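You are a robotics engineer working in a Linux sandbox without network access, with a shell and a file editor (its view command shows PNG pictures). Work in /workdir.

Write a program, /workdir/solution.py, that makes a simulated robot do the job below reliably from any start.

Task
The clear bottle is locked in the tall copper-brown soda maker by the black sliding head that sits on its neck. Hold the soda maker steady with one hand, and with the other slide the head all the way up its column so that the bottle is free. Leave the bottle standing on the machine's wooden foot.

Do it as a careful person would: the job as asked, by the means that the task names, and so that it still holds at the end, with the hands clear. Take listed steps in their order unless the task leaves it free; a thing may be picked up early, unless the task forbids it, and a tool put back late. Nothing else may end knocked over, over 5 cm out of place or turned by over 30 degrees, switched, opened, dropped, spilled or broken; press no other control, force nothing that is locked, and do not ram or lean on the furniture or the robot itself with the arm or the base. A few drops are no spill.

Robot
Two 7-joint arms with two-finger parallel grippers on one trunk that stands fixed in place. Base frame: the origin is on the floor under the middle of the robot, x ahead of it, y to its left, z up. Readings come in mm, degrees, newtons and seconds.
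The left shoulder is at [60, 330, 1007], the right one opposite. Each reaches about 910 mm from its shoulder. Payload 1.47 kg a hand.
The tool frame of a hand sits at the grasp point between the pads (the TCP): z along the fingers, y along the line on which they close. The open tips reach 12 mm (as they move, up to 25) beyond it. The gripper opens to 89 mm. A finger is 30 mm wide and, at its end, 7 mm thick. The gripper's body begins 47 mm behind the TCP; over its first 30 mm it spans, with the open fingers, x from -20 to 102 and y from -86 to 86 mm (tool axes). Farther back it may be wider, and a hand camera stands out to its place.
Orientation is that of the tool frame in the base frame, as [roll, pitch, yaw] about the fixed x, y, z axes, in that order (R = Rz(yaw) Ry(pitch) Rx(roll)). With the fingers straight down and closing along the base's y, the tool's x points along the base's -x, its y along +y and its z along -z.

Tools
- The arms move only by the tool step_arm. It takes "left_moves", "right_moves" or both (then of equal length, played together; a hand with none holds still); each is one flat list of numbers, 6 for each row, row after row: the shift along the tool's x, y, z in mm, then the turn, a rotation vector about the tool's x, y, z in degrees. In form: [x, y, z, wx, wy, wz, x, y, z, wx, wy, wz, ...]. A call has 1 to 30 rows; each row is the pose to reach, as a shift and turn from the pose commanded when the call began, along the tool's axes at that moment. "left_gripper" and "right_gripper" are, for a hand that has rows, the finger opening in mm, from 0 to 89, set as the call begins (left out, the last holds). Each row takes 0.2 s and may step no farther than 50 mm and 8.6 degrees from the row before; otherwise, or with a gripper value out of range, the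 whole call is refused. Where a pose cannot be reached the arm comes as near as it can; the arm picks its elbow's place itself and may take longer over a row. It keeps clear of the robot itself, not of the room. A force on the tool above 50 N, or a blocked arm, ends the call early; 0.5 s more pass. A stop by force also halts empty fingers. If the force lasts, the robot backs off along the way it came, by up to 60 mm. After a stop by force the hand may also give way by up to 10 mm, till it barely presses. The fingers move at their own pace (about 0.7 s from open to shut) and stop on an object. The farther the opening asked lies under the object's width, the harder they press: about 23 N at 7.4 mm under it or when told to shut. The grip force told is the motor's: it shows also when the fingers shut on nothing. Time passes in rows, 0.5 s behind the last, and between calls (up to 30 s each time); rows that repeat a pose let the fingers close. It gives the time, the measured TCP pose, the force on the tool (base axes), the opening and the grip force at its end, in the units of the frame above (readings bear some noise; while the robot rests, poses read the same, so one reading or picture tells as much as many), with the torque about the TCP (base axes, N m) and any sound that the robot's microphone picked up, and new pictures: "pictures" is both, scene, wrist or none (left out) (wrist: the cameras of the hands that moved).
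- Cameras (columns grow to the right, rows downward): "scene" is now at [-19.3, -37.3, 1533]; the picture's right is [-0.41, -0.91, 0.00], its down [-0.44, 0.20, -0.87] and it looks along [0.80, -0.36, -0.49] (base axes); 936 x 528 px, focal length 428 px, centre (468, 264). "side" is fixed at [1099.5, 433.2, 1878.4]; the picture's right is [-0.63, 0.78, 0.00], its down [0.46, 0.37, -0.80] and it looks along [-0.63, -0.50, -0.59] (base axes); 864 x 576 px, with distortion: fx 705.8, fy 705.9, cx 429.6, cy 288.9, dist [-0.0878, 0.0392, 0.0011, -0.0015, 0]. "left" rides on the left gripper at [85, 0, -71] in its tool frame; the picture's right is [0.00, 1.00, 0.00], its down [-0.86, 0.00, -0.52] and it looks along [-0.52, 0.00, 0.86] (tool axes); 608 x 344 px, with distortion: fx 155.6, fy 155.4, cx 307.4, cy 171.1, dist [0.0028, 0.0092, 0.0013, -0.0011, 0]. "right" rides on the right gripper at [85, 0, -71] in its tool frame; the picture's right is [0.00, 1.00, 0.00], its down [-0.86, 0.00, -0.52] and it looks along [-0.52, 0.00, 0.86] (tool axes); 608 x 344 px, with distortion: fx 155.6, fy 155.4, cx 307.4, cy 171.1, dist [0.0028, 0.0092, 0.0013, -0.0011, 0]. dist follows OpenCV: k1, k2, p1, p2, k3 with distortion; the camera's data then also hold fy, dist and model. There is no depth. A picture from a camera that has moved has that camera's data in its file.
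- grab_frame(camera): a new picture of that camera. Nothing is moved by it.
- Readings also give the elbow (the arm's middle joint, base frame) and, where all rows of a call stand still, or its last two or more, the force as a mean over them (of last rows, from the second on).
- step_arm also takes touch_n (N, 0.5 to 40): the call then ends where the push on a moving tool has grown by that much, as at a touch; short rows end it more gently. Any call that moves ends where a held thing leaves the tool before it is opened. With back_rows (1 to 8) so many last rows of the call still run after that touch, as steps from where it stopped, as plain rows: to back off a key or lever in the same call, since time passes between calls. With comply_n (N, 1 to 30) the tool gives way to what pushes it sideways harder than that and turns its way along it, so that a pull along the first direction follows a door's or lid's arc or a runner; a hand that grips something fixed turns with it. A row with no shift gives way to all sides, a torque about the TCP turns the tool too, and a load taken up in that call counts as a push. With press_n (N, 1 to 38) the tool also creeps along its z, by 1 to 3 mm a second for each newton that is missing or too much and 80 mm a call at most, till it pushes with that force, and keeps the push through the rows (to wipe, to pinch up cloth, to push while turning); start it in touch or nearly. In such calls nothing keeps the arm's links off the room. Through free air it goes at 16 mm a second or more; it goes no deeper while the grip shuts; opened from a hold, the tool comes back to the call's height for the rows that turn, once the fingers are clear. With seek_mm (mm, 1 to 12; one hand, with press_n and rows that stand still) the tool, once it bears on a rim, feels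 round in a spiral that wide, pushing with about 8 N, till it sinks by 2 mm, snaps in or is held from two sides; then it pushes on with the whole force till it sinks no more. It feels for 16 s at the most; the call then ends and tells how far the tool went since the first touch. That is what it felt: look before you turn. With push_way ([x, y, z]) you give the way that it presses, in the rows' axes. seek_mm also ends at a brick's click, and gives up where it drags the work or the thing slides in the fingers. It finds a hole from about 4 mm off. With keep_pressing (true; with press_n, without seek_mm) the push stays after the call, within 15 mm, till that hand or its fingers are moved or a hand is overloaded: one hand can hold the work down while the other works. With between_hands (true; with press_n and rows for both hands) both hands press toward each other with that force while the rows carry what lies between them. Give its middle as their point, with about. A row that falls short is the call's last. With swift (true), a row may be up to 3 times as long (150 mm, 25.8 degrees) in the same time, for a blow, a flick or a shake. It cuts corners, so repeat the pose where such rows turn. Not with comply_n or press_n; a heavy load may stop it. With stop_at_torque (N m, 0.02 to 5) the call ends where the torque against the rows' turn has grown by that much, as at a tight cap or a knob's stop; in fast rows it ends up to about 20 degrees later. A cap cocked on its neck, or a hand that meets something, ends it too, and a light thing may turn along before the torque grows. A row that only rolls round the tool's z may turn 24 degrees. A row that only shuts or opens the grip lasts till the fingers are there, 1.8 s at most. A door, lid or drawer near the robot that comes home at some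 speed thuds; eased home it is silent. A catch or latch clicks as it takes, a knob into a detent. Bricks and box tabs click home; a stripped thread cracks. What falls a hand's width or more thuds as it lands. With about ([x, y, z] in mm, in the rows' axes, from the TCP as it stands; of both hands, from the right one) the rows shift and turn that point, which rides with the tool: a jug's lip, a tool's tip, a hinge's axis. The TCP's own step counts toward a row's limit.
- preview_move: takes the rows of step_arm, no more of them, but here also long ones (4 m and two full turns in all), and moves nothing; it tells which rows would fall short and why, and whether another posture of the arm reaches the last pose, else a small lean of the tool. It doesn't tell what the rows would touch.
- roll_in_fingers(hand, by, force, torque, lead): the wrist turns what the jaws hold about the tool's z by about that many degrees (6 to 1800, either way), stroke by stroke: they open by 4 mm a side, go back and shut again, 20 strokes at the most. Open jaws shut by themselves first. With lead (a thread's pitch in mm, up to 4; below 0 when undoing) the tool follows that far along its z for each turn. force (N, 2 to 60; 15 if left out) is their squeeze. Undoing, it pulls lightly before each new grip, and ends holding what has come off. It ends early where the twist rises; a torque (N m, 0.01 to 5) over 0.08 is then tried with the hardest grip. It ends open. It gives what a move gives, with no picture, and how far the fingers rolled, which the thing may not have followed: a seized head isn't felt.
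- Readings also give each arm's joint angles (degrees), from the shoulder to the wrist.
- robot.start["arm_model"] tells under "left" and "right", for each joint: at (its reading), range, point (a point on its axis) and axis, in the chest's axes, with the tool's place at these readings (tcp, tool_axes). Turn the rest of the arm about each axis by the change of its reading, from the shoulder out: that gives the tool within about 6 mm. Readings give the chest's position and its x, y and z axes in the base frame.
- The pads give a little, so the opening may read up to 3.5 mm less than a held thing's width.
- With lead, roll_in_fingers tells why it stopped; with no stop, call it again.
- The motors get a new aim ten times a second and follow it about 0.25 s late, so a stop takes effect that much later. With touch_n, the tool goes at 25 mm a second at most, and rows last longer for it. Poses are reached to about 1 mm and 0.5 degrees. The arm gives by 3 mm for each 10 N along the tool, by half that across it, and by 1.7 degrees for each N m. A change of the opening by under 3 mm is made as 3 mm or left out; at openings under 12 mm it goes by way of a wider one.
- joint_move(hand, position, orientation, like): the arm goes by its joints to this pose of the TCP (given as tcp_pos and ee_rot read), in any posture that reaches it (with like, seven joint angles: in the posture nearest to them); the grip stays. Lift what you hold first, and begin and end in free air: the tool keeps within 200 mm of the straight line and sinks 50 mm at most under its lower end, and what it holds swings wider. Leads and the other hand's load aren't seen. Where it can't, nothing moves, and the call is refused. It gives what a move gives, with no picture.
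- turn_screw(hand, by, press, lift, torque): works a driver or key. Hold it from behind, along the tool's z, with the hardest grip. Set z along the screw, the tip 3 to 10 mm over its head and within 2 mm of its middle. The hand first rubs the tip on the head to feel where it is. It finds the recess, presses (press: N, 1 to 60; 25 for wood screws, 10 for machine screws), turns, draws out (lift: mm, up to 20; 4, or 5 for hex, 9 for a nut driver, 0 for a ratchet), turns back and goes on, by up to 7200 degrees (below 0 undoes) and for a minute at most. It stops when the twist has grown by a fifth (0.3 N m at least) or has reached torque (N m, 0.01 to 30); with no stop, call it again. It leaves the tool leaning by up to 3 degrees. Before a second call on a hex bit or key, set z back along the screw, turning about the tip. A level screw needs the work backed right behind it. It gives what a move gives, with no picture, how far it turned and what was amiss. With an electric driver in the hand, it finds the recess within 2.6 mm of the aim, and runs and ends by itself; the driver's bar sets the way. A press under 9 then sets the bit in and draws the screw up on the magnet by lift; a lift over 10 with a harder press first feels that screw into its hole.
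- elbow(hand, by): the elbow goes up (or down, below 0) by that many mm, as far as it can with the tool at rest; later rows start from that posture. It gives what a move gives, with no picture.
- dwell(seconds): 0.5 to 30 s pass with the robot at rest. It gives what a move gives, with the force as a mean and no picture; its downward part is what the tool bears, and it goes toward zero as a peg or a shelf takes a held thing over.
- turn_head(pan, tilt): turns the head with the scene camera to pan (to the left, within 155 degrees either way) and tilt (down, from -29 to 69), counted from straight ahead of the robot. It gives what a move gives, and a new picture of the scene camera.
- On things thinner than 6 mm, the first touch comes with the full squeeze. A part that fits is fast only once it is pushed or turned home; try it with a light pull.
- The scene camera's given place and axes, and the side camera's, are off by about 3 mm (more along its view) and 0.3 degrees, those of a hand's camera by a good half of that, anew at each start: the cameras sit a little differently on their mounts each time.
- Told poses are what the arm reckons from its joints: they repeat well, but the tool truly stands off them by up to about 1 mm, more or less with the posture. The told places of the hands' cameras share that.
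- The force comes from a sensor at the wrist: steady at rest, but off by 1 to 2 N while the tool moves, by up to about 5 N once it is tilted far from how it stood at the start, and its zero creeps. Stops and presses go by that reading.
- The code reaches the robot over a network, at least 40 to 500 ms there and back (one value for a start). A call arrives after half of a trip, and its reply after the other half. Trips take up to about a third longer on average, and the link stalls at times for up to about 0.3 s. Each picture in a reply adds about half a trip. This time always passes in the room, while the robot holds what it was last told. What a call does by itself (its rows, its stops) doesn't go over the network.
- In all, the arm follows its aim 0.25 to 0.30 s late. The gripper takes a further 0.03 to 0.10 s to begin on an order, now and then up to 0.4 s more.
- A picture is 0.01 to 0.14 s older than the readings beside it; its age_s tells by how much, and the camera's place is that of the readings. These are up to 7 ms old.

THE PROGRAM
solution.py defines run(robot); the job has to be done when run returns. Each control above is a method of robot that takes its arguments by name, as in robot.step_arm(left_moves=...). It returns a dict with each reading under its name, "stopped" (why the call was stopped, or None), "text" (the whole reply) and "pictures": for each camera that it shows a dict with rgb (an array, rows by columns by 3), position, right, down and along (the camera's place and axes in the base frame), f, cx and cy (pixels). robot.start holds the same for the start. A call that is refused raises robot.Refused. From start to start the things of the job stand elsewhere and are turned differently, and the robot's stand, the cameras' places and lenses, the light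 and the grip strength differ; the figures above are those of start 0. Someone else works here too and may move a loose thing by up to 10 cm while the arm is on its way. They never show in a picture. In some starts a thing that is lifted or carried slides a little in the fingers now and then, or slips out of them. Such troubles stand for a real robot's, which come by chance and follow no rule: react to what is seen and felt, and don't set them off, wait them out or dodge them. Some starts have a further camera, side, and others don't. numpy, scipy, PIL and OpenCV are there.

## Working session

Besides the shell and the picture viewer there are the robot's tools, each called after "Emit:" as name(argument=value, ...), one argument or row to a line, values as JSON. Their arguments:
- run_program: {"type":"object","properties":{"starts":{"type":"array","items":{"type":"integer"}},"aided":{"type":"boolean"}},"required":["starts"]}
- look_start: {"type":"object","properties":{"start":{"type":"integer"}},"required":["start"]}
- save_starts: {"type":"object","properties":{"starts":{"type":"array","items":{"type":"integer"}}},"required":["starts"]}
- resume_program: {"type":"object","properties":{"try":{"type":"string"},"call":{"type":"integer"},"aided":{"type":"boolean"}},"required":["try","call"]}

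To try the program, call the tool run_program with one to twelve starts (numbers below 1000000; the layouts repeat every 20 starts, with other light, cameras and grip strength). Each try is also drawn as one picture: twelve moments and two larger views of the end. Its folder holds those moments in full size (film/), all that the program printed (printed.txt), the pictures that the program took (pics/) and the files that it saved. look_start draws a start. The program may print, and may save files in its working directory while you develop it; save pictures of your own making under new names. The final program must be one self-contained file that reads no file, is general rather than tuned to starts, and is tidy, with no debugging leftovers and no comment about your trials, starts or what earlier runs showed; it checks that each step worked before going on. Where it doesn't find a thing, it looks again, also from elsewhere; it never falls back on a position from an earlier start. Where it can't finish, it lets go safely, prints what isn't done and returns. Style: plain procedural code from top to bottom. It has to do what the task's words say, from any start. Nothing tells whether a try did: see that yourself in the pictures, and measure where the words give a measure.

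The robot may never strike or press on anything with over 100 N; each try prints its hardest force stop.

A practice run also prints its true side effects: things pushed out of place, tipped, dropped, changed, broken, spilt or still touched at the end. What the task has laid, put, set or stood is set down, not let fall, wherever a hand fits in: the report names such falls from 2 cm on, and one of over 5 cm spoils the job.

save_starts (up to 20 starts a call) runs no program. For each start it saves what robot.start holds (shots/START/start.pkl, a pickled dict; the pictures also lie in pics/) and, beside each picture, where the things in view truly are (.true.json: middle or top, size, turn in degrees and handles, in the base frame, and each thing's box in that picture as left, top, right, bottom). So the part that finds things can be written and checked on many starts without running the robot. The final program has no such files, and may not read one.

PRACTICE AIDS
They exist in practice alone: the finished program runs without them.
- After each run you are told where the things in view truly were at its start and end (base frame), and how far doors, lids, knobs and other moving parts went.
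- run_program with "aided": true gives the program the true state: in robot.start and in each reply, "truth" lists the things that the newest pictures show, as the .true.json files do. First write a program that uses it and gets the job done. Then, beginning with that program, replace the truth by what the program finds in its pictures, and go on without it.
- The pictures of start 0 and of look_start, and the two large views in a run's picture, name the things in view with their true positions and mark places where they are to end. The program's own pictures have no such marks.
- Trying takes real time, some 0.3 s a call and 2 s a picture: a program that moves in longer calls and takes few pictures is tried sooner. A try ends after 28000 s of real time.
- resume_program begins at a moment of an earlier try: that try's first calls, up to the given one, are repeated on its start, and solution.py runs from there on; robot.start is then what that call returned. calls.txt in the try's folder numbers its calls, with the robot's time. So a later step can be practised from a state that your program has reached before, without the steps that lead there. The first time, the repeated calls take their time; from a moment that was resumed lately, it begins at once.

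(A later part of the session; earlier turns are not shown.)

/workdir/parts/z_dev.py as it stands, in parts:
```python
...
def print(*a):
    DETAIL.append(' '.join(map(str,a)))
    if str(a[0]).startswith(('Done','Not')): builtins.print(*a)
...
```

Emit:
run_program(
  starts=[100,101,102,103,104,105,106,107,108,109],
)

```text
start 100: the program ran to its end; ended at 107 s after 43 calls; force stops 0; side effects: none; picture: runs/020_start100/film.png
truly, at the start (base frame, mm): soda maker middle [748.0, -217.0, 1144.0], turned -118.0 degrees; soda maker head middle [718.0, -201.0, 1158.0], slid to 152.0 (shut 0.0, open 155.0); soda bottle middle [708.0, -196.0, 1028.0], turned -28.0 degrees; gas button middle [726.0, -205.0, 1189.0], slid to -0.0 (shut 0.0, open 6.0); sponge middle [620.0, 80.0, 926.0]
truly, at the end (base frame, mm): soda maker middle [745.0, -222.0, 1144.0], turned -116.0 degrees; soda maker head middle [715.0, -207.0, 1310.0], slid to 0.1 (shut 0.0, open 155.0); soda bottle middle [705.0, -202.0, 1028.0], turned -26.0 degrees; toaster lever middle [831.0, -460.0, 1036.0], slid to -0.0 (shut 0.0, open 76.0); gas button middle [722.0, -211.0, 1341.0], slid to -0.0 (shut 0.0, open 6.0); toaster middle [862.0, -460.0, 1005.0], turned -90.0 degrees; toaster browning dial middle [722.0, -490.0, 948.0], turned to 100.0 degrees (shut 0.0, open 250.0); dishwasher stop cock middle [1074.0, -260.0, 1090.0], turned to 0.0 degrees (shut 0.0, open 90.0); baby bottle middle [630.0, -680.0, 992.0], turned -90.0 degrees; toaster cord middle [1083.0, -412.0, 940.0]; toaster plug middle [1138.0, -400.0, 1060.0], turned -90.0 degrees; sponge middle [620.0, 80.0, 926.0]; bottle warmer middle [794.0, -740.0, 957.0], turned -90.0 degrees; bottle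 warmer switch middle [724.0, -762.0, 937.0], turned to -10.0 degrees (shut -10.0, open 10.0); empty baby bottle middle [630.0, -770.0, 992.0], turned -90.0 degrees
truly, parts that move: soda maker head slides from 0 (shut) to 155 (open) mm: 152 at the start, -0 to 152 on the way, 0.1 at the end; gas button slides from 0 (shut) to 6 (open) mm: -0 at the start, -0 to -0 on the way, -0 at the end; toaster browning dial turns from 0 (shut) to 250 (open) degrees: 100 at the start, 100 to 100 on the way, 100 at the end; toaster lever slides from 0 (shut) to 76 (open) mm: -0 at the start, -0 to -0 on the way, -0 at the end; dishwasher stop cock turns from 0 (shut) to 90 (open) degrees: 0 at the start, 0 to 0 on the way, 0 at the end; bottle warmer switch turns from -10 (shut) to 10 (open) degrees: -10 at the start, -10 to -10 on the way, -10 at the end; dishwasher program dial turns from 0 (shut) to 240 (open) degrees: 0 at the start, 0 to 0 on the way, 0 at the end; dishwasher power button slides from 0 (shut) to 2 (open) mm: -0 at the start, -0 to -0 on the way, -0 at the end
Done: the head is all the way up and the bottle stands free on the foot.

start 101: the program ran to its end; ended at 235 s after 98 calls; force stops 0; side effects: none; picture: runs/020_start101/film.png
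truly, at the start (base frame, mm): soda maker middle [739.0, -113.0, 1144.0], turned -99.0 degrees; soda maker head middle [705.0, -108.0, 1158.0], slid to 152.0 (shut 0.0, open 155.0); soda bottle middle [694.0, -106.0, 1028.0], turned -9.0 degrees; gas button middle [714.0, -109.0, 1189.0], slid to -0.0 (shut 0.0, open 6.0)
truly, at the end (base frame, mm): soda maker middle [730.0, -126.0, 1144.0], turned -95.0 degrees; soda maker head middle [696.0, -123.0, 1310.0], slid to 0.1 (shut 0.0, open 155.0); soda bottle middle [685.0, -122.0, 1028.0], turned -5.0 degrees; gas button middle [705.0, -124.0, 1341.0], slid to -0.0 (shut 0.0, open 6.0); toaster lever middle [831.0, -410.0, 1036.0], slid to -0.0 (shut 0.0, open 76.0); toaster cancel button middle [725.0, -380.0, 948.0], slid to -0.0 (shut 0.0, open 2.0); toaster middle [862.0, -410.0, 1005.0], turned -90.0 degrees; toaster browning dial middle [722.0, -440.0, 948.0], turned to 100.0 degrees (shut 0.0, open 250.0); dishwasher stop cock middle [1074.0, -210.0, 1090.0], turned to 0.0 degrees (shut 0.0, open 90.0); toaster plug middle [1138.0, -350.0, 1060.0], turned -90.0 degrees; toaster cord middle [1083.0, -362.0, 940.0]; baby bottle middle [630.0, -630.0, 992.0], turned -90.0 degrees; dishwasher start button middle [532.0, -340.0, 771.0], slid to -0.0 (shut 0.0, open 2.0)
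truly, parts that move: soda maker head slides from 0 (shut) to 155 (open) mm: 152 at the start, -0 to 152 on the way, 0.1 at the end; gas button slides from 0 (shut) to 6 (open) mm: -0 at the start, -0 to -0 on the way, -0 at the end; toaster lever slides from 0 (shut) to 76 (open) mm: -0 at the start, -0 to -0 on the way, -0 at the end; toaster browning dial turns from 0 (shut) to 250 (open) degrees: 100 at the start, 100 to 100 on the way, 100 at the end; toaster cancel button slides from 0 (shut) to 2 (open) mm: -0 at the start, -0 to -0 on the way, -0 at the end; dishwasher stop cock turns from 0 (shut) to 90 (open) degrees: 0 at the start, 0 to 0 on the way, 0 at the end; dishwasher start button slides from 0 (shut) to 2 (open) mm: -0 at the start, -0 to -0 on the way, -0 at the end; dishwasher program dial turns from 0 (shut) to 240 (open) degrees: 0 at the start, 0 to 0 on the way, 0 at the end
Done: the head is all the way up and the bottle stands free on the foot.

start 102: the program ran to its end; ended at 109 s after 46 calls; force stops 0; side effects: none; picture: runs/020_start102/film.png
truly, at the start (base frame, mm): soda maker middle [617.0, -37.0, 1144.0], turned -113.0 degrees; soda maker head middle [586.0, -24.0, 1158.0], slid to 152.0 (shut 0.0, open 155.0); soda bottle middle [575.0, -20.0, 1028.0], turned -22.0 degrees; gas button middle [594.0, -27.0, 1189.0], slid to -0.0 (shut 0.0, open 6.0)
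truly, at the end (base frame, mm): soda maker middle [611.0, -41.0, 1144.0], turned -112.0 degrees; soda maker head middle [580.0, -28.0, 1310.0], slid to 0.1 (shut 0.0, open 155.0); soda bottle middle [570.0, -24.0, 1028.0], turned -22.0 degrees; gas button middle [588.0, -32.0, 1341.0], slid to -0.0 (shut 0.0, open 6.0); toaster lever middle [831.0, -410.0, 1036.0], slid to -0.0 (shut 0.0, open 76.0); toaster browning dial middle [722.0, -440.0, 948.0], turned to 100.0 degrees (shut 0.0, open 250.0); toaster middle [862.0, -410.0, 1005.0], turned -90.0 degrees; sponge middle [620.0, 130.0, 926.0]; dishwasher program dial middle [523.0, -60.0, 777.0], turned to 0.0 degrees (shut 0.0, open 240.0)
truly, parts that move: soda maker head slides from 0 (shut) to 155 (open) mm: 152 at the start, -0 to 152 on the way, 0.1 at the end; gas button slides from 0 (shut) to 6 (open) mm: -0 at the start, -0 to -0 on the way, -0 at the end; toaster browning dial turns from 0 (shut) to 250 (open) degrees: 100 at the start, 100 to 100 on the way, 100 at the end; toaster lever slides from 0 (shut) to 76 (open) mm: -0 at the start, -0 to -0 on the way, -0 at the end; toaster cancel button slides from 0 (shut) to 2 (open) mm: -0 at the start, -0 to -0 on the way, -0 at the end; dishwasher program dial turns from 0 (shut) to 240 (open) degrees: 0 at the start, 0 to 0 on the way, 0 at the end; dishwasher stop cock turns from 0 (shut) to 90 (open) degrees: 0 at the start, 0 to 0 on the way, 0 at the end; dishwasher power button slides from 0 (shut) to 2 (open) mm: -0 at the start, -0 to -0 on the way, -0 at the end
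Done: the head is all the way up and the bottle stands free on the foot.

start 103: the program ran to its end; ended at 102 s after 44 calls; force stops 0; side effects: none; picture: runs/020_start103/film.png
truly, at the start (base frame, mm): soda maker middle [782.0, -13.0, 1144.0], turned -105.0 degrees; soda maker head middle [749.0, -4.0, 1158.0], slid to 152.0 (shut 0.0, open 155.0); soda bottle middle [738.0, -1.0, 1028.0], turned -15.0 degrees
truly, at the end (base frame, mm): soda maker middle [780.0, -12.0, 1144.0], turned -110.0 degrees; soda maker head middle [748.0, -1.0, 1310.0], slid to 0.1 (shut 0.0, open 155.0); soda bottle middle [737.0, 3.0, 1028.0], turned -20.0 degrees; gas button middle [756.0, -4.0, 1341.0], slid to -0.0 (shut 0.0, open 6.0); toaster lever middle [831.0, -410.0, 1036.0], slid to -0.0 (shut 0.0, open 76.0); toaster middle [862.0, -410.0, 1005.0], turned -90.0 degrees; dishwasher stop cock middle [1074.0, -210.0, 1090.0], turned to 0.0 degrees (shut 0.0, open 90.0); sponge middle [620.0, 130.0, 926.0]; toaster plug middle [1138.0, -350.0, 1060.0], turned -90.0 degrees; toaster cord middle [1083.0, -362.0, 940.0]; dishwasher program dial middle [523.0, -60.0, 777.0], turned to 0.0 degrees (shut 0.0, open 240.0)
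truly, parts that move: soda maker head slides from 0 (shut) to 155 (open) mm: 152 at the start, -0 to 152 on the way, 0.1 at the end; gas button slides from 0 (shut) to 6 (open) mm: -0 at the start, -0 to -0 on the way, -0 at the end; toaster lever slides from 0 (shut) to 76 (open) mm: -0 at the start, -0 to -0 on the way, -0 at the end; dishwasher stop cock turns from 0 (shut) to 90 (open) degrees: 0 at the start, 0 to 0 on the way, 0 at the end; toaster browning dial turns from 0 (shut) to 250 (open) degrees: 100 at the start, 100 to 100 on the way, 100 at the end; dishwasher program dial turns from 0 (shut) to 240 (open) degrees: 0 at the start, 0 to 0 on the way, 0 at the end; dishwasher power button slides from 0 (shut) to 2 (open) mm: -0 at the start, -0 to -0 on the way, -0 at the end
Done: the head is all the way up and the bottle stands free on the foot.

start 104: the program ran to its end; ended at 101 s after 44 calls; force stops 0; side effects: none; picture: runs/020_start104/film.png
truly, at the start (base frame, mm): soda maker middle [664.0, -79.0, 1144.0], turned -168.0 degrees; soda maker head middle [657.0, -46.0, 1158.0], slid to 152.0 (shut 0.0, open 155.0); soda bottle middle [654.0, -35.0, 1028.0], turned -78.0 degrees; gas button middle [659.0, -55.0, 1189.0], slid to -0.0 (shut 0.0, open 6.0)
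truly, at the end (base frame, mm): soda maker middle [656.0, -78.0, 1144.0], turned -163.0 degrees; soda maker head middle [646.0, -46.0, 1310.0], slid to 0.1 (shut 0.0, open 155.0); soda bottle middle [643.0, -35.0, 1028.0], turned -73.0 degrees; gas button middle [648.0, -54.0, 1341.0], slid to -0.0 (shut 0.0, open 6.0); toaster cancel button middle [725.0, -380.0, 948.0], slid to -0.0 (shut 0.0, open 2.0); sponge middle [620.0, 130.0, 926.0]; dishwasher program dial middle [523.0, -60.0, 777.0], turned to 0.0 degrees (shut 0.0, open 240.0); toaster browning dial middle [722.0, -440.0, 948.0], turned to 100.0 degrees (shut 0.0, open 250.0); toaster lever middle [831.0, -410.0, 1036.0], slid to -0.0 (shut 0.0, open 76.0); toaster middle [862.0, -410.0, 1005.0], turned -90.0 degrees
truly, parts that move: soda maker head slides from 0 (shut) to 155 (open) mm: 152 at the start, -0 to 152 on the way, 0.1 at the end; gas button slides from 0 (shut) to 6 (open) mm: -0 at the start, -0 to -0 on the way, -0 at the end; toaster browning dial turns from 0 (shut) to 250 (open) degrees: 100 at the start, 100 to 100 on the way, 100 at the end; dishwasher program dial turns from 0 (shut) to 240 (open) degrees: 0 at the start, 0 to 0 on the way, 0 at the end; toaster lever slides from 0 (shut) to 76 (open) mm: -0 at the start, -0 to -0 on the way, -0 at the end; toaster cancel button slides from 0 (shut) to 2 (open) mm: -0 at the start, -0 to -0 on the way, -0 at the end; dishwasher stop cock turns from 0 (shut) to 90 (open) degrees: 0 at the start, 0 to 0 on the way, 0 at the end
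Done: the head is all the way up and the bottle stands free on the foot.

start 105: the program ran to its end; ended at 113 s after 44 calls; force stops 0; side effects: none; picture: runs/020_start105/film.png
truly, at the start (base frame, mm): soda maker middle [630.0, -68.0, 1144.0], turned -19.0 degrees; soda maker head middle [619.0, -100.0, 1158.0], slid to 152.0 (shut 0.0, open 155.0); soda bottle middle [615.0, -111.0, 1028.0], turned 70.0 degrees; gas button middle [622.0, -92.0, 1189.0], slid to -0.0 (shut 0.0, open 6.0)
truly, at the end (base frame, mm): soda maker middle [630.0, -68.0, 1144.0], turned -16.0 degrees; soda maker head middle [621.0, -101.0, 1310.0], slid to 0.2 (shut 0.0, open 155.0); soda bottle middle [619.0, -111.0, 1028.0], turned 75.0 degrees; gas button middle [623.0, -92.0, 1341.0], slid to -0.0 (shut 0.0, open 6.0); sponge middle [620.0, 130.0, 926.0]; dishwasher power button middle [532.0, 0.0, 771.0], slid to -0.0 (shut 0.0, open 2.0); dishwasher program dial middle [523.0, -60.0, 777.0], turned to 0.0 degrees (shut 0.0, open 240.0); toaster lever middle [831.0, -410.0, 1036.0], slid to -0.0 (shut 0.0, open 76.0); toaster browning dial middle [722.0, -440.0, 948.0], turned to 100.0 degrees (shut 0.0, open 250.0)
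truly, parts that move: soda maker head slides from 0 (shut) to 155 (open) mm: 152 at the start, -0 to 152 on the way, 0.2 at the end; gas button slides from 0 (shut) to 6 (open) mm: -0 at the start, -0 to -0 on the way, -0 at the end; dishwasher power button slides from 0 (shut) to 2 (open) mm: -0 at the start, -0 to -0 on the way, -0 at the end; dishwasher program dial turns from 0 (shut) to 240 (open) degrees: 0 at the start, 0 to 0 on the way, 0 at the end; toaster lever slides from 0 (shut) to 76 (open) mm: -0 at the start, -0 to -0 on the way, -0 at the end; toaster browning dial turns from 0 (shut) to 250 (open) degrees: 100 at the start, 100 to 100 on the way, 100 at the end; dishwasher start button slides from 0 (shut) to 2 (open) mm: -0 at the start, -0 to -0 on the way, -0 at the end
Done: the head is all the way up and the bottle stands free on the foot.

start 106: the program ran to its end; ended at 103 s after 44 calls; force stops 0; side effects: none; picture: runs/020_start106/film.png
truly, at the start (base frame, mm): soda maker middle [728.0, -75.0, 1144.0], turned -119.0 degrees; soda maker head middle [698.0, -59.0, 1158.0], slid to 152.0 (shut 0.0, open 155.0); soda bottle middle [688.0, -54.0, 1028.0], turned -28.0 degrees
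truly, at the end (base frame, mm): soda maker middle [724.0, -76.0, 1144.0], turned -121.0 degrees; soda maker head middle [695.0, -59.0, 1310.0], slid to 0.1 (shut 0.0, open 155.0); soda bottle middle [686.0, -53.0, 1028.0], turned -32.0 degrees; gas button middle [702.0, -63.0, 1341.0], slid to -0.0 (shut 0.0, open 6.0); toaster cancel button middle [725.0, -380.0, 948.0], slid to -0.0 (shut 0.0, open 2.0); toaster lever middle [831.0, -410.0, 1036.0], slid to -0.0 (shut 0.0, open 76.0); toaster middle [862.0, -410.0, 1005.0], turned -90.0 degrees; toaster browning dial middle [722.0, -440.0, 948.0], turned to 100.0 degrees (shut 0.0, open 250.0); dishwasher stop cock middle [1074.0, -210.0, 1090.0], turned to 0.0 degrees (shut 0.0, open 90.0); sponge middle [620.0, 130.0, 926.0]; dishwasher start button middle [532.0, -340.0, 771.0], slid to -0.0 (shut 0.0, open 2.0); dishwasher program dial middle [523.0, -60.0, 777.0], turned to 0.0 degrees (shut 0.0, open 240.0); toaster cord middle [1083.0, -362.0, 940.0]; toaster plug middle [1138.0, -350.0, 1060.0], turned -90.0 degrees; baby bottle middle [630.0, -630.0, 992.0], turned -90.0 degrees
truly, parts that move: soda maker head slides from 0 (shut) to 155 (open) mm: 152 at the start, -0 to 152 on the way, 0.1 at the end; gas button slides from 0 (shut) to 6 (open) mm: -0 at the start, -0 to -0 on the way, -0 at the end; toaster lever slides from 0 (shut) to 76 (open) mm: -0 at the start, -0 to -0 on the way, -0 at the end; toaster browning dial turns from 0 (shut) to 250 (open) degrees: 100 at the start, 100 to 100 on the way, 100 at the end; dishwasher start button slides from 0 (shut) to 2 (open) mm: -0 at the start, -0 to -0 on the way, -0 at the end; dishwasher stop cock turns from 0 (shut) to 90 (open) degrees: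 0 at the start, 0 to 0 on the way, 0 at the end; dishwasher program dial turns from 0 (shut) to 240 (open) degrees: 0 at the start, 0 to 0 on the way, 0 at the end; dishwasher power button slides from 0 (shut) to 2 (open) mm: -0 at the start, -0 to -0 on the way, -0 at the end
Done: the head is all the way up and the bottle stands free on the foot.

start 107: the program ran to its end; ended at 107 s after 42 calls; force stops 0; side effects: none; picture: runs/020_start107/film.png
truly, at the start (base frame, mm): soda maker middle [609.0, -162.0, 1144.0], turned -73.0 degrees; soda maker head middle [577.0, -172.0, 1158.0], slid to 152.0 (shut 0.0, open 155.0); soda bottle middle [566.0, -175.0, 1028.0], turned 17.0 degrees; gas button middle [585.0, -169.0, 1189.0], slid to -0.0 (shut 0.0, open 6.0); sponge middle [620.0, 130.0, 926.0]
truly, at the end (base frame, mm): soda maker middle [609.0, -167.0, 1144.0], turned -73.0 degrees; soda maker head middle [577.0, -177.0, 1310.0], slid to 0.1 (shut 0.0, open 155.0); soda bottle middle [566.0, -180.0, 1028.0], turned 17.0 degrees; gas button middle [585.0, -174.0, 1341.0], slid to -0.0 (shut 0.0, open 6.0); toaster lever middle [831.0, -410.0, 1036.0], slid to -0.0 (shut 0.0, open 76.0); toaster browning dial middle [722.0, -440.0, 948.0], turned to 100.0 degrees (shut 0.0, open 250.0); toaster middle [862.0, -410.0, 1005.0], turned -90.0 degrees; baby bottle middle [630.0, -630.0, 992.0], turned -90.0 degrees; dishwasher stop cock middle [1074.0, -210.0, 1090.0], turned to 0.0 degrees (shut 0.0, open 90.0); dishwasher program dial middle [523.0, -60.0, 777.0], turned to 0.0 degrees (shut 0.0, open 240.0)
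truly, parts that move: soda maker head slides from 0 (shut) to 155 (open) mm: 152 at the start, -0 to 152 on the way, 0.1 at the end; gas button slides from 0 (shut) to 6 (open) mm: -0 at the start, -0 to -0 on the way, -0 at the end; toaster browning dial turns from 0 (shut) to 250 (open) degrees: 100 at the start, 100 to 100 on the way, 100 at the end; toaster cancel button slides from 0 (shut) to 2 (open) mm: -0 at the start, -0 to -0 on the way, -0 at the end; toaster lever slides from 0 (shut) to 76 (open) mm: -0 at the start, -0 to -0 on the way, -0 at the end; dishwasher stop cock turns from 0 (shut) to 90 (open) degrees: 0 at the start, 0 to 0 on the way, 0 at the end; dishwasher program dial turns from 0 (shut) to 240 (open) degrees: 0 at the start, 0 to 0 on the way, 0 at the end; dishwasher power button slides from 0 (shut) to 2 (open) mm: -0 at the start, -0 to -0 on the way, -0 at the end
Done: the head is all the way up and the bottle stands free on the foot.

start 108: the program ran to its end; ended at 107 s after 44 calls; force stops 0; side effects: none; picture: runs/020_start108/film.png
truly, at the start (base frame, mm): soda maker middle [618.0, -23.0, 1144.0], turned -87.0 degrees; soda maker head middle [584.0, -25.0, 1158.0], slid to 152.0 (shut 0.0, open 155.0); soda bottle middle [573.0, -25.0, 1028.0], turned 3.0 degrees; gas button middle [593.0, -24.0, 1189.0], slid to -0.0 (shut 0.0, open 6.0); sponge middle [620.0, 180.0, 926.0]
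truly, at the end (base frame, mm): soda maker middle [615.0, -32.0, 1144.0], turned -83.0 degrees; soda maker head middle [581.0, -36.0, 1310.0], slid to 0.1 (shut 0.0, open 155.0); soda bottle middle [571.0, -36.0, 1028.0], turned 6.0 degrees; gas button middle [590.0, -35.0, 1341.0], slid to -0.0 (shut 0.0, open 6.0); toaster lever middle [831.0, -360.0, 1036.0], slid to -0.0 (shut 0.0, open 76.0); toaster browning dial middle [722.0, -390.0, 948.0], turned to 100.0 degrees (shut 0.0, open 250.0); toaster middle [862.0, -360.0, 1005.0], turned -90.0 degrees; sponge middle [620.0, 180.0, 926.0]; dishwasher start button middle [532.0, -290.0, 771.0], slid to -0.0 (shut 0.0, open 2.0); dishwasher stop cock middle [1074.0, -160.0, 1090.0], turned to 0.0 degrees (shut 0.0, open 90.0)
truly, parts that move: soda maker head slides from 0 (shut) to 155 (open) mm: 152 at the start, -0 to 152 on the way, 0.1 at the end; gas button slides from 0 (shut) to 6 (open) mm: -0 at the start, -0 to -0 on the way, -0 at the end; toaster lever slides from 0 (shut) to 76 (open) mm: -0 at the start, -0 to -0 on the way, -0 at the end; toaster browning dial turns from 0 (shut) to 250 (open) degrees: 100 at the start, 100 to 100 on the way, 100 at the end; dishwasher stop cock turns from 0 (shut) to 90 (open) degrees: 0 at the start, 0 to 0 on the way, 0 at the end; dishwasher program dial turns from 0 (shut) to 240 (open) degrees: 0 at the start, 0 to 0 on the way, 0 at the end; dishwasher start button slides from 0 (shut) to 2 (open) mm: -0 at the start, -0 to -0 on the way, -0 at the end
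Done: the head is all the way up and the bottle stands free on the foot.

start 109: the program ran to its end; ended at 128 s after 48 calls; force stops 0; side effects: none; picture: runs/020_start109/film.png
truly, at the start (base frame, mm): soda maker middle [739.0, -194.0, 1144.0], turned -89.0 degrees; soda maker head middle [705.0, -194.0, 1158.0], slid to 152.0 (shut 0.0, open 155.0); soda bottle middle [694.0, -194.0, 1028.0], turned 1.0 degrees; gas button middle [714.0, -194.0, 1189.0], slid to -0.0 (shut 0.0, open 6.0); sponge middle [620.0, 80.0, 926.0]
truly, at the end (base frame, mm): soda maker middle [735.0, -192.0, 1144.0], turned -95.0 degrees; soda maker head middle [701.0, -189.0, 1310.0], slid to 0.1 (shut 0.0, open 155.0); soda bottle middle [691.0, -188.0, 1028.0], turned -5.0 degrees; toaster lever middle [831.0, -460.0, 1036.0], slid to -0.0 (shut 0.0, open 76.0); gas button middle [710.0, -190.0, 1341.0], slid to -0.0 (shut 0.0, open 6.0); toaster middle [862.0, -460.0, 1005.0], turned -90.0 degrees; toaster browning dial middle [722.0, -490.0, 948.0], turned to 100.0 degrees (shut 0.0, open 250.0); dishwasher stop cock middle [1074.0, -260.0, 1090.0], turned to 0.0 degrees (shut 0.0, open 90.0); toaster plug middle [1138.0, -400.0, 1060.0], turned -90.0 degrees; toaster cord middle [1083.0, -412.0, 940.0]; baby bottle middle [630.0, -680.0, 992.0], turned -90.0 degrees
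truly, parts that move: soda maker head slides from 0 (shut) to 155 (open) mm: 152 at the start, -0 to 152 on the way, 0.1 at the end; gas button slides from 0 (shut) to 6 (open) mm: -0 at the start, -0 to -0 on the way, -0 at the end; toaster browning dial turns from 0 (shut) to 250 (open) degrees: 100 at the start, 100 to 100 on the way, 100 at the end; toaster lever slides from 0 (shut) to 76 (open) mm: -0 at the start, -0 to -0 on the way, -0 at the end; dishwasher stop cock turns from 0 (shut) to 90 (open) degrees: 0 at the start, 0 to 0 on the way, 0 at the end; dishwasher program dial turns from 0 (shut) to 240 (open) degrees: 0 at the start, 0 to 0 on the way, 0 at the end; dishwasher power button slides from 0 (shut) to 2 (open) mm: -0 at the start, -0 to -0 on the way, -0 at the end
Done: the head is all the way up and the bottle stands free on the foot.
```

```bash
cd /workdir && ls runs/020_start101 runs/020_start101/pics | head -80; cut -c1-230 runs/020_start101/calls.txt
```

```text
runs/020_start101:
calls.txt
film
film.png
pics
printed.txt
solution.py

runs/020_start101/pics:
000_left.json
000_left.png
000_right.json
000_right.png
000_scene.json
000_scene.png
000_side.json
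000_side.png
001_scene.json
001_scene.png
002_right.json
002_right.png
002_scene.json
002_scene.png
006_right.json
006_right.png
006_scene.json
006_scene.png
008_right.json
008_right.png
008_scene.json
008_scene.png
010_right.json
010_right.png
010_scene.json
010_scene.png
017_left.json
017_left.png
017_scene.json
017_scene.png
021_left.json
021_left.png
021_scene.json
021_scene.png
023_left.json
023_left.png
023_scene.json
023_scene.png
028_left.json
028_left.png
028_scene.json
028_scene.png
032_left.json
032_left.png
032_scene.json
032_scene.png
034_left.json
034_left.png
034_scene.json
034_scene.png
036_left.json
036_left.png
036_scene.json
036_scene.png
041_left.json
041_left.png
041_scene.json
041_scene.png
044_left.json
044_left.png
044_scene.json
044_scene.png
046_left.json
046_left.png
046_scene.json
046_scene.png
048_left.json
048_left.png
048_scene.json
048_scene.png
053_left.json
1 4.8 s turn_head
2 5.7 s step_arm
3 22.5 s step_arm
4 24.7 s step_arm
5 25.6 s step_arm
6 29.4 s step_arm
7 30.3 s step_arm
8 32.8 s step_arm
9 33.6 s step_arm
10 37.8 s step_arm
11 39.5 s step_arm
12 46.8 s step_arm
13 50.2 s step_arm
14 51.0 s step_arm
15 56.2 s step_arm
16 57.1 s step_arm
17 57.9 s step_arm
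18 60.4 s step_arm
19 61.2 s step_arm
20 64.7 s step_arm
21 65.9 s step_arm
22 68.5 s step_arm
23 69.3 s step_arm
24 78.5 s step_arm
25 79.4 s step_arm
26 80.2 s step_arm
27 83.6 s step_arm
28 84.4 s step_arm
29 86.7 s step_arm
30 87.5 s step_arm
31 91.0 s step_arm
32 92.3 s step_arm
33 94.9 s step_arm
34 95.8 s step_arm
35 104.1 s step_arm
36 105.0 s step_arm
37 108.0 s step_arm
38 108.8 s step_arm
39 111.1 s step_arm
40 111.9 s step_arm
41 115.5 s step_arm
42 116.7 s step_arm
43 119.3 s step_arm
44 120.2 s step_arm
45 128.9 s step_arm
46 129.7 s step_arm
47 132.8 s step_arm
48 133.6 s step_arm
49 136.1 s step_arm
50 136.9 s step_arm
51 140.2 s step_arm
52 141.5 s step_arm
53 144.1 s step_arm
54 144.9 s step_arm
55 153.2 s step_arm
56 154.1 s step_arm
57 157.1 s step_arm
58 157.9 s step_arm
59 160.4 s step_arm
60 161.2 s step_arm
61 164.8 s step_arm
62 166.1 s step_arm
63 168.9 s step_arm
64 169.7 s step_arm
65 178.1 s step_arm
66 178.9 s step_arm
67 182.0 s step_arm
68 182.8 s step_arm
69 185.1 s step_arm
70 185.9 s step_arm
71 188.8 s step_arm
72 190.1 s step_arm
73 192.1 s step_arm
74 193.5 s step_arm
75 195.0 s step_arm
76 196.4 s step_arm
77 197.8 s step_arm
78 199.5 s step_arm
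79 201.1 s step_arm
80 202.9 s step_arm
81 204.5 s step_arm
82 206.2 s step_arm
83 208.0 s step_arm
84 209.6 s step_arm
85 211.0 s step_arm
86 212.6 s step_arm
87 214.1 s step_arm
88 215.5 s step_arm
89 217.1 s step_arm
90 218.8 s step_arm
91 220.4 s step_arm
92 222.1 s step_arm
93 224.3 s step_arm
94 226.9 s step_arm
95 227.8 s step_arm
96 231.0 s step_arm
97 233.8 s step_arm
98 234.7 s step_arm
```

View /workdir/runs/020_start101/film.png

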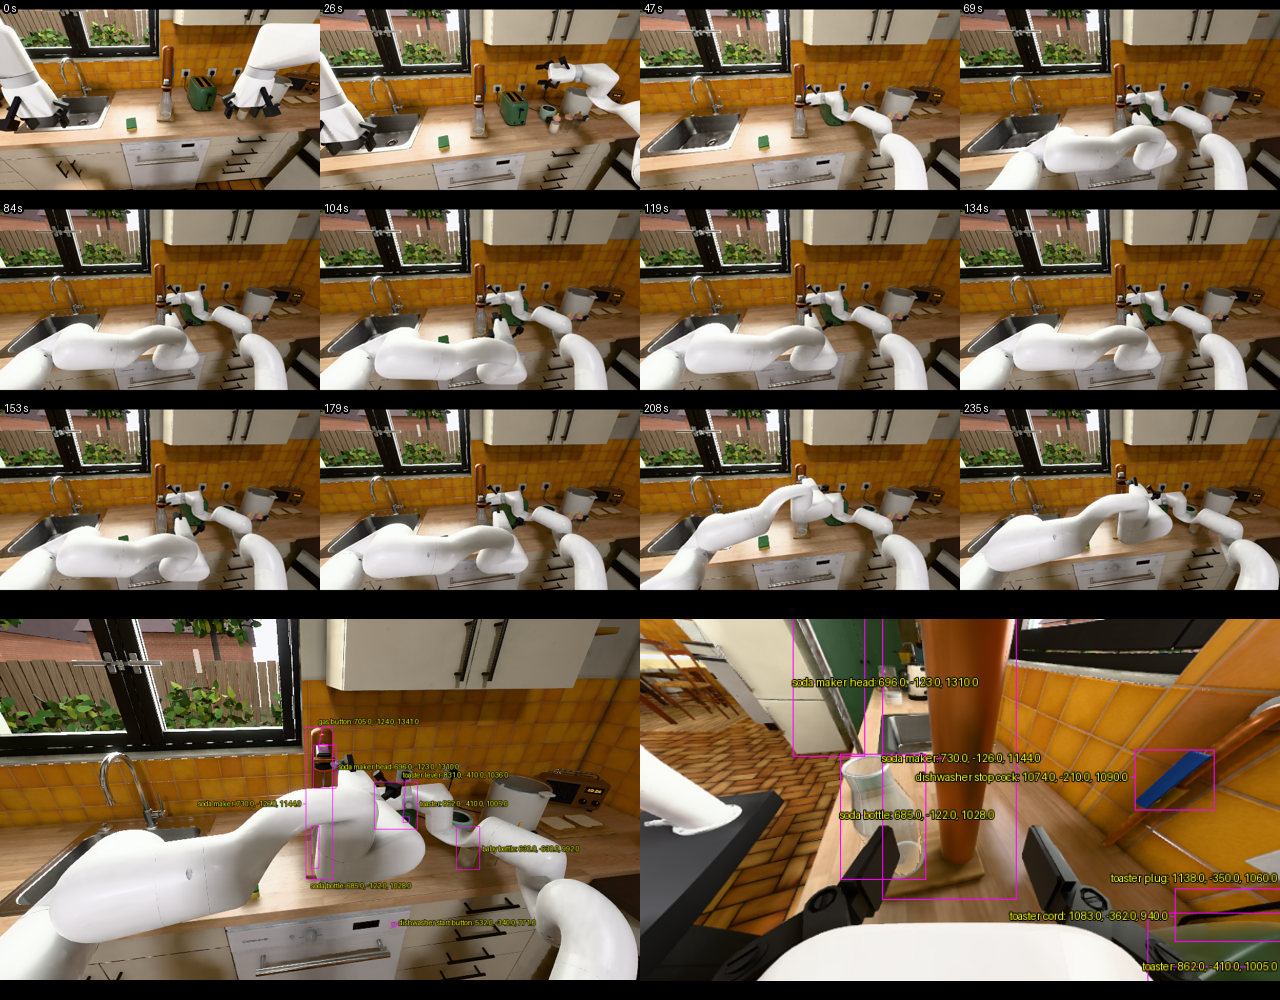

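```bash
cd /workdir && ls runs/020_start101/pics | grep png | tr '\n' ' '; ls; cat summ2.py | head -60; cat build.sh; cat ov3.py
```

```text
000_left.png 000_right.png 000_scene.png 000_side.png 001_scene.png 002_right.png 002_scene.png 006_right.png 006_scene.png 008_right.png 008_scene.png 010_right.png 010_scene.png 017_left.png 017_scene.png 021_left.png 021_scene.png 023_left.png 023_scene.png 028_left.png 028_scene.png 032_left.png 032_scene.png 034_left.png 034_scene.png 036_left.png 036_scene.png 041_left.png 041_scene.png 044_left.png 044_scene.png 046_left.png 046_scene.png 048_left.png 048_scene.png 053_left.png 053_scene.png 056_left.png 056_scene.png 058_left.png 058_scene.png 060_left.png 060_scene.png 065_left.png 065_scene.png 068_left.png 068_scene.png 070_left.png 070_scene.png 072_left.png 072_scene.png 076_left.png 076_scene.png 078_left.png 078_scene.png 080_left.png 080_scene.png 082_left.png 082_scene.png 110_left.png 110_scene.png 113_left.png 113_right.png 113_scene.png ballov.py
build.sh
calib.py
closetest.py
creep.py
crop.py
dev.py
devtest.py
disttest.py
exp_top.txt
handov.py
kin.py
lift.py
mkexp.sh
ov.py
ov2.py
ov3.py
p1.txt
p17.py
p17b.py
p17c.py
p2.txt
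parts
parts_v1
pics
plantest.py
probe.py
r57.py
reach.py
room.py
runs
seetest.py
shots
showlog.py
solution.py
solution_final_a.py
start0
strength.py
summ.py
summ2.py
import sys,pickle,re,numpy as np
for run in sys.argv[1:]:
    start,LOG=pickle.load(open(run+'/log.pkl','rb'));D=open(run+'/detail.txt').read().split('\n')
    ms=[t for n,k,r in LOG for t in r.get('truth',[]) if t['name']=='soda maker']
    F=max(np.linalg.norm(r[h+'_contact_force']) for n,k,r in LOG for h in('left','right'))
    out=[run.split('/')[-1],'calls %d'%len(LOG),'Fmax %.0f'%F]
    if ms: out+=['tilt %d'%max(m['tilt'] for m in ms),'shift %.0f'%max(np.linalg.norm(np.subtract(m['centre'],ms[0]['centre'])) for m in ms),'turn %d'%max(abs(m['yaw']-ms[0]['yaw']) for m in ms)]
    print(*out,'searches',sum(l.startswith('SEARCH') for l in D),[r['stopped'][:60] for n,k,r in LOG if r['stopped']],[l for n,k,r in LOG for l in r['text'].split('\n') if 'sound' in l or 'short' in l][:3])
    looks=[re.findall(r'(-?\d\.\d\d)/(\d+)',l) for l in D if l.startswith('look')]
    print('   min agree %.2f'%min(sum(float(a)*int(b) for a,b in x)/max(1,sum(int(b) for a,b in x)) for x in looks),*[re.sub(r' +',' ',l.replace('travel ','').replace('arrived ','').replace('np.float64','').replace('np.True_','T')) +' |' for l in D if l.startswith(('travel','close','slide'))])
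    print('  ',*[re.sub(r' +',' ',l.replace("'",''))+' |' for l in D if l.startswith(('rise','Not'))])
#!/bin/sh
cat parts/a_head.py parts/b_arm.py parts/c_see.py parts/d_job.py > solution.py
[ "$1" = dev ] && cat parts/z_dev.py >> solution.py
python -c "import solution"
import sys,pickle
exec(open('parts/a_head.py').read()+open('parts/b_arm.py').read()+open('parts/c_see.py').read())
def truth_of(start,LOG,i):
    T={t['name']:t for t in start['truth']}
    for n,k,r in LOG[:i+1]: T.update({t['name']:t for t in r.get('truth',[])})
    m=T['soda maker'];a=np.radians(m['yaw']-90)
    return np.array([m['centre'][0],m['centre'][1],910,a%(2*np.pi),152-T['soda maker head']['now']])
def draw(view,place,k=1.5):
    im=cv2.resize(view['rgb'],None,fx=k,fy=k,interpolation=cv2.INTER_CUBIC)
    e=outline(view,place);a=agreement(view,e,place,place[None],BLURS[1])[0]
    for p,s in zip(project(view,to_base(place,e[0])),a):
        cv2.circle(im,tuple(np.round(((p+.5)*k-.5)*16).astype(int)),20,(0,255,0) if s>.3 else (255,0,255),-1,cv2.LINE_AA,4)
    return im
if __name__=='__main__':
    ims=[]
    for spec in sys.argv[1:]:
        run,i,c=spec.split(':');i=int(i)
        start,LOG=pickle.load(open(f'runs/{run}/log.pkl','rb'));arms={h:arm_model(start,h) for h in OTHER}
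        v=make_view(arms,LOG[i][2],c);P=truth_of(start,LOG,i);print(spec,match([v],P))
        im=draw(v,P,912/v['rgb'].shape[1]);ims.append(cv2.copyMakeBorder(im,0,520-im.shape[0],0,0,0))
    if len(ims)%2: ims.append(ims[0]*0)
    cv2.imwrite('pics/ov.png',np.vstack([np.hstack(ims[i:i+2]) for i in range(0,len(ims),2)])[...,::-1])
```

```bash
cd /workdir && python - <<'E'
import cv2,glob,numpy as np
fs=sorted(glob.glob('runs/020_start101/pics/*_left.png'))[1:]
ims=[]
for f in fs:
    im=cv2.imread(f); cv2.putText(im,f.split('/')[-1],(5,20),0,0.7,(0,255,0),2); ims.append(im)
print(len(ims))
ims=ims[:12]
g=np.vstack([np.hstack(ims[i:i+3]) for i in range(0,12,3)])
cv2.imwrite('m101.png',g)
E
```

```text
25
```

View /workdir/m101.png

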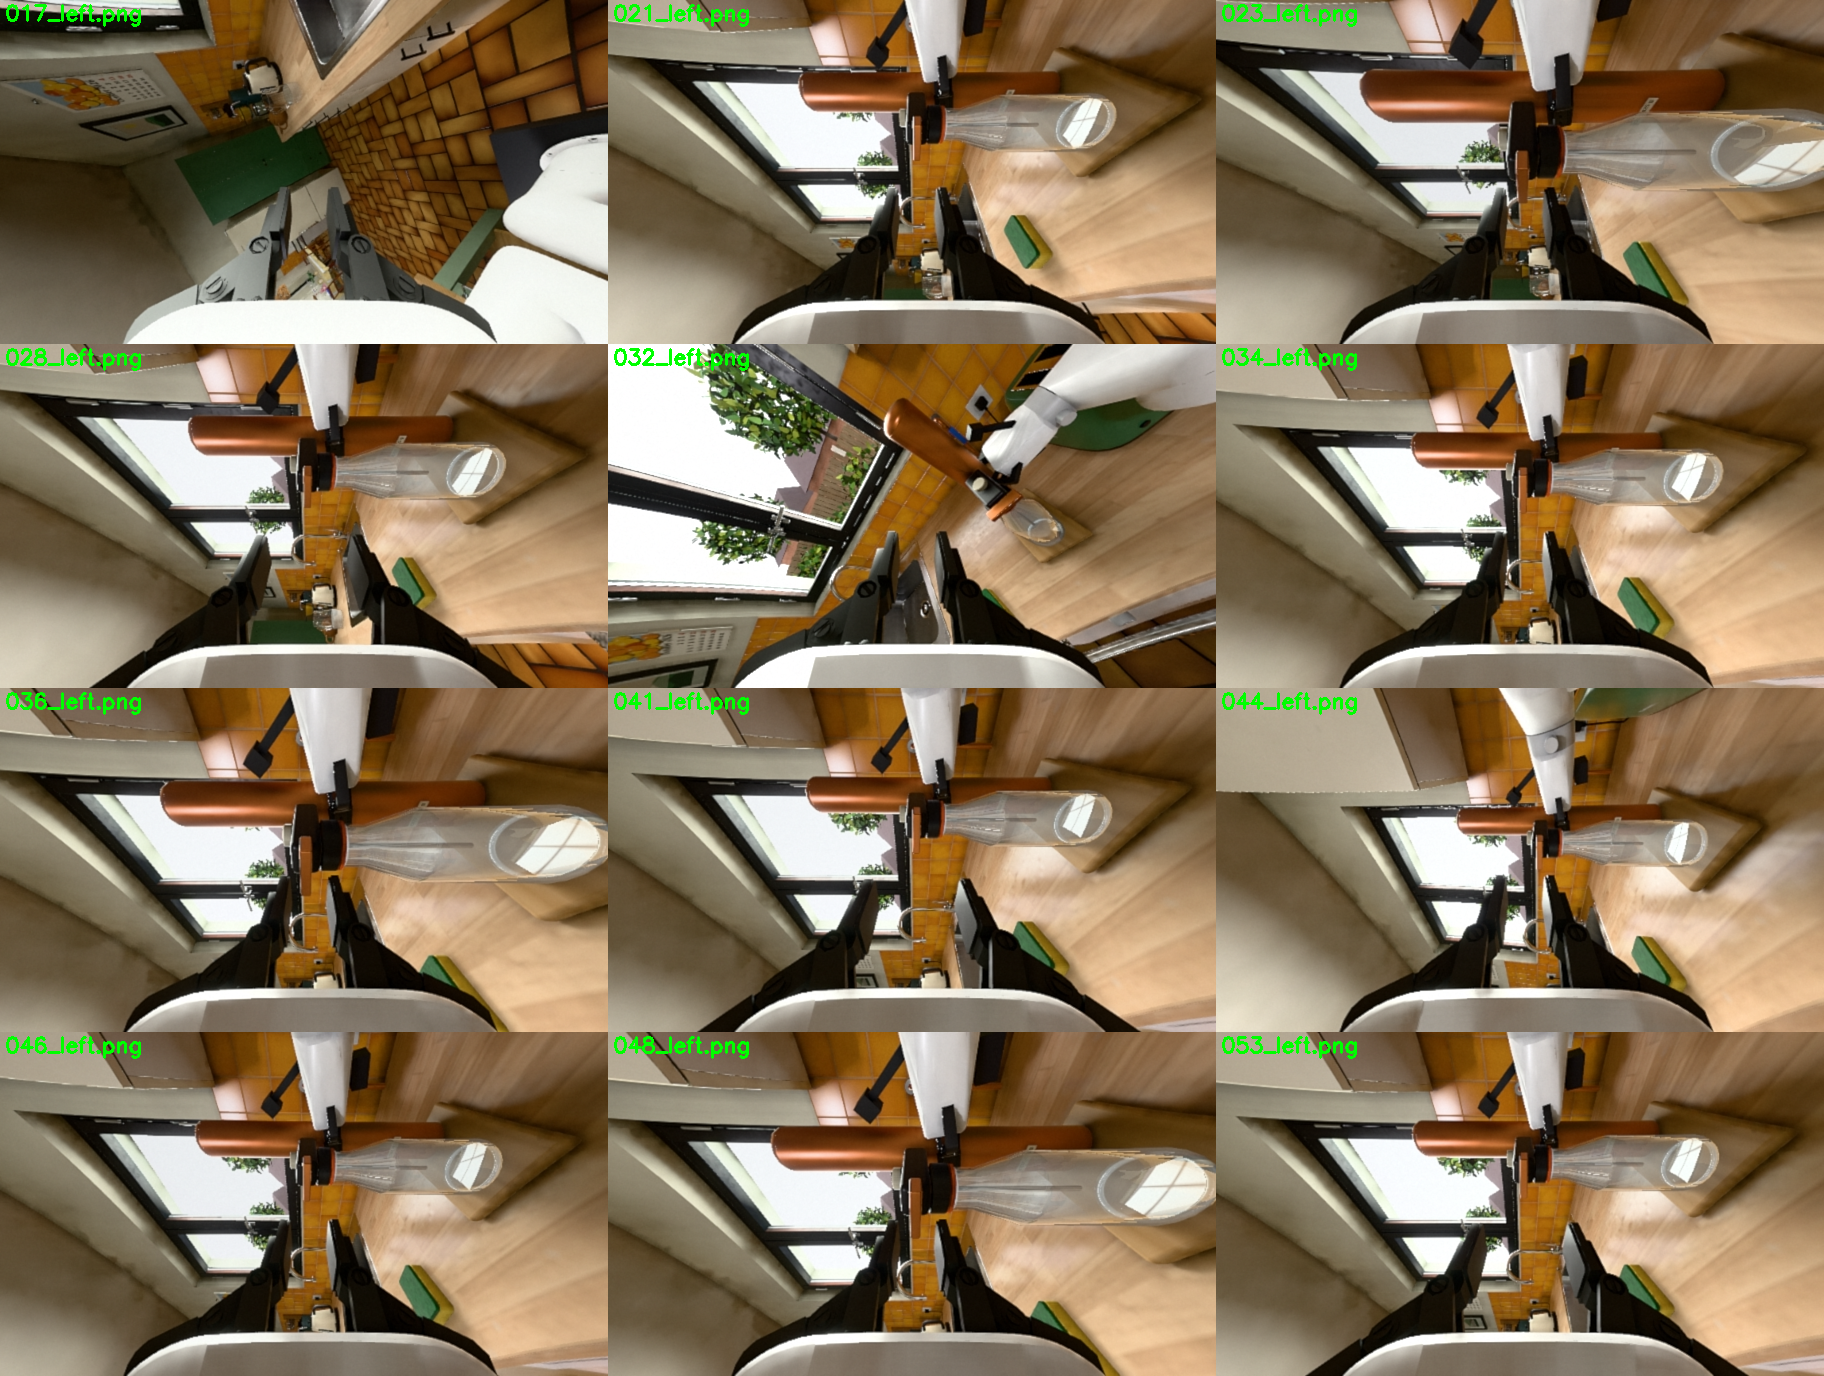

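```bash
cd /workdir && cat parts/z_dev.py; ./build.sh dev
```

```text
# ======== development wrapper
import pickle,time
np.set_printoptions(linewidth=200,suppress=True,precision=1)
LOG=[];TRUTH={};DETAIL=[]
import builtins
def print(*a):
    DETAIL.append(' '.join(map(str,a)))
    if str(a[0]).startswith(('Done','Not')): builtins.print(*a)
def tplace():
    m=TRUTH['soda maker'];a=np.radians(m['yaw']-90)
    return np.array([m['centre'][0],m['centre'][1],910,a%(2*np.pi),152-TRUTH['soda maker head']['now']])
def perr(p):
    if not TRUTH: return p
    T=tplace();e=p-T;return np.r_[e[:3]@machine_axes(T),np.degrees((e[3]+np.pi)%(2*np.pi)-np.pi),e[4]]
class Spy:
    def __init__(s,r): s.r=r;s.start=r.start;s.Refused=r.Refused
    def __getattr__(s,n):
        f=getattr(s.r,n)
        def g(**k):
            r=f(**k);LOG.append((n,k,r))
            TRUTH.update({t['name']:t for t in r.get('truth',[])})
            m=TRUTH.get('soda maker',{})
            if n=='step_arm' and not r['pictures']:
                print('  t%.0f'%r['clock'],*['%s%s F%s M%s w%.0f'%(h[0],np.round(r[h+'_tcp_pos'],1).tolist(),np.round(r[h+'_contact_force']).astype(int).tolist(),np.round(r[h+'_moment'],1).tolist(),r[h+'_gripper_width']) for h in OTHER if h+'_moves' in k],[int(v) for v in m.get('centre',[])],m.get('tilt'),TRUTH.get('soda maker head',{}).get('now'),(r['stopped'] or '')[:90],[l for l in r['text'].split('\n') if 'sound' in l or 'short' in l] or '')
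            return r
        return g
def wrap(name,after):
    f=globals()[name]
    def g(*a,**k):
        o=f(*a,**k);after(o,*a);return o
    globals()[name]=g
def ms(views,p): return ' '.join('%.2f/%d'%match([v],p) for v in views)
wrap('look',lambda o,*a:print('look',a[2],perr(o[1]),ms(o[2],o[1])))
wrap('look_closely',lambda o,*a:print('close',perr(o[1])))
wrap('search',lambda o,*a:print('SEARCH',perr(o),ms(a[0],o)))
wrap('find_rise',lambda o,*a:print('rise %.1f'%o[4],perr(o),ms(a[0],o),'bottle',['%.2f/%d'%match([v],o,parts=(FLASK,)) for v in a[0]]))
wrap('slide_up',lambda o,*a:print('slide rise %.1f stop %s pull %.1f'%o))
def _tr(o,robot,arms,r,hand,plan,*a):
    meant, real = arm_balls(arms[hand], np.array([plan["course"][-1], joints(o[0], hand)]))[0]
    print('travel',hand,'cost %.1f slant %d'%(plan['cost'],np.degrees(plan['pose_at'].keywords['slant']).round()),plan['pose_at'].keywords.get('roll'),plan.get('standoff'),'arrived',o[2],'dev %.0f'%np.linalg.norm(real-meant,axis=1).max(),'str %.0f'%strength(arms[hand],plan['work'][2:-1]).min() if plan['pull'] else '')
wrap('travel',_tr)
_run=run
def run(robot):
    TRUTH.update({t['name']:t for t in robot.start.get('truth',[])})
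    try: _run(Spy(robot))
    finally: open('detail.txt','w').write('\n'.join(DETAIL)+'\n');pickle.dump((robot.start,LOG),open('log.pkl','wb'))
```

Emit:
run_program(
  starts=[101],
  aided=true,
)

```text
start 101: the program ran to its end; ended at 143 s after 42 calls; force stops 0; side effects: none; picture: runs/021_start101/film.png
truly, at the start (base frame, mm): soda maker middle [739.0, -113.0, 1144.0], turned -99.0 degrees; soda maker head middle [705.0, -108.0, 1158.0], slid to 152.0 (shut 0.0, open 155.0); soda bottle middle [694.0, -106.0, 1028.0], turned -9.0 degrees; gas button middle [714.0, -109.0, 1189.0], slid to -0.0 (shut 0.0, open 6.0)
truly, at the end (base frame, mm): soda maker middle [734.0, -122.0, 1144.0], turned -94.0 degrees; soda maker head middle [701.0, -120.0, 1158.0], slid to 152.0 (shut 0.0, open 155.0); soda bottle middle [689.0, -119.0, 1028.0], turned -4.0 degrees; gas button middle [709.0, -120.0, 1189.0], slid to -0.0 (shut 0.0, open 6.0); toaster lever middle [831.0, -410.0, 1036.0], slid to -0.0 (shut 0.0, open 76.0); toaster cancel button middle [725.0, -380.0, 948.0], slid to -0.0 (shut 0.0, open 2.0); toaster middle [862.0, -410.0, 1005.0], turned -90.0 degrees; toaster browning dial middle [722.0, -440.0, 948.0], turned to 100.0 degrees (shut 0.0, open 250.0); dishwasher stop cock middle [1074.0, -210.0, 1090.0], turned to 0.0 degrees (shut 0.0, open 90.0); toaster plug middle [1138.0, -350.0, 1060.0], turned -90.0 degrees; toaster cord middle [1083.0, -362.0, 940.0]; baby bottle middle [630.0, -630.0, 992.0], turned -90.0 degrees; dishwasher start button middle [532.0, -340.0, 771.0], slid to -0.0 (shut 0.0, open 2.0)
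truly, parts that move: soda maker head slides from 0 (shut) to 155 (open) mm: 152 at the start, 152 to 152 on the way, 152 at the end; gas button slides from 0 (shut) to 6 (open) mm: -0 at the start, -0 to -0 on the way, -0 at the end; toaster lever slides from 0 (shut) to 76 (open) mm: -0 at the start, -0 to -0 on the way, -0 at the end; toaster cancel button slides from 0 (shut) to 2 (open) mm: -0 at the start, -0 to -0 on the way, -0 at the end; toaster browning dial turns from 0 (shut) to 250 (open) degrees: 100 at the start, 100 to 100 on the way, 100 at the end; dishwasher stop cock turns from 0 (shut) to 90 (open) degrees: 0 at the start, 0 to 0 on the way, 0 at the end; dishwasher start button slides from 0 (shut) to 2 (open) mm: -0 at the start, -0 to -0 on the way, -0 at the end; dishwasher program dial turns from 0 (shut) to 240 (open) degrees: 0 at the start, 0 to 0 on the way, 0 at the end
Not done: the other hand did not get hold of the head's tab
```

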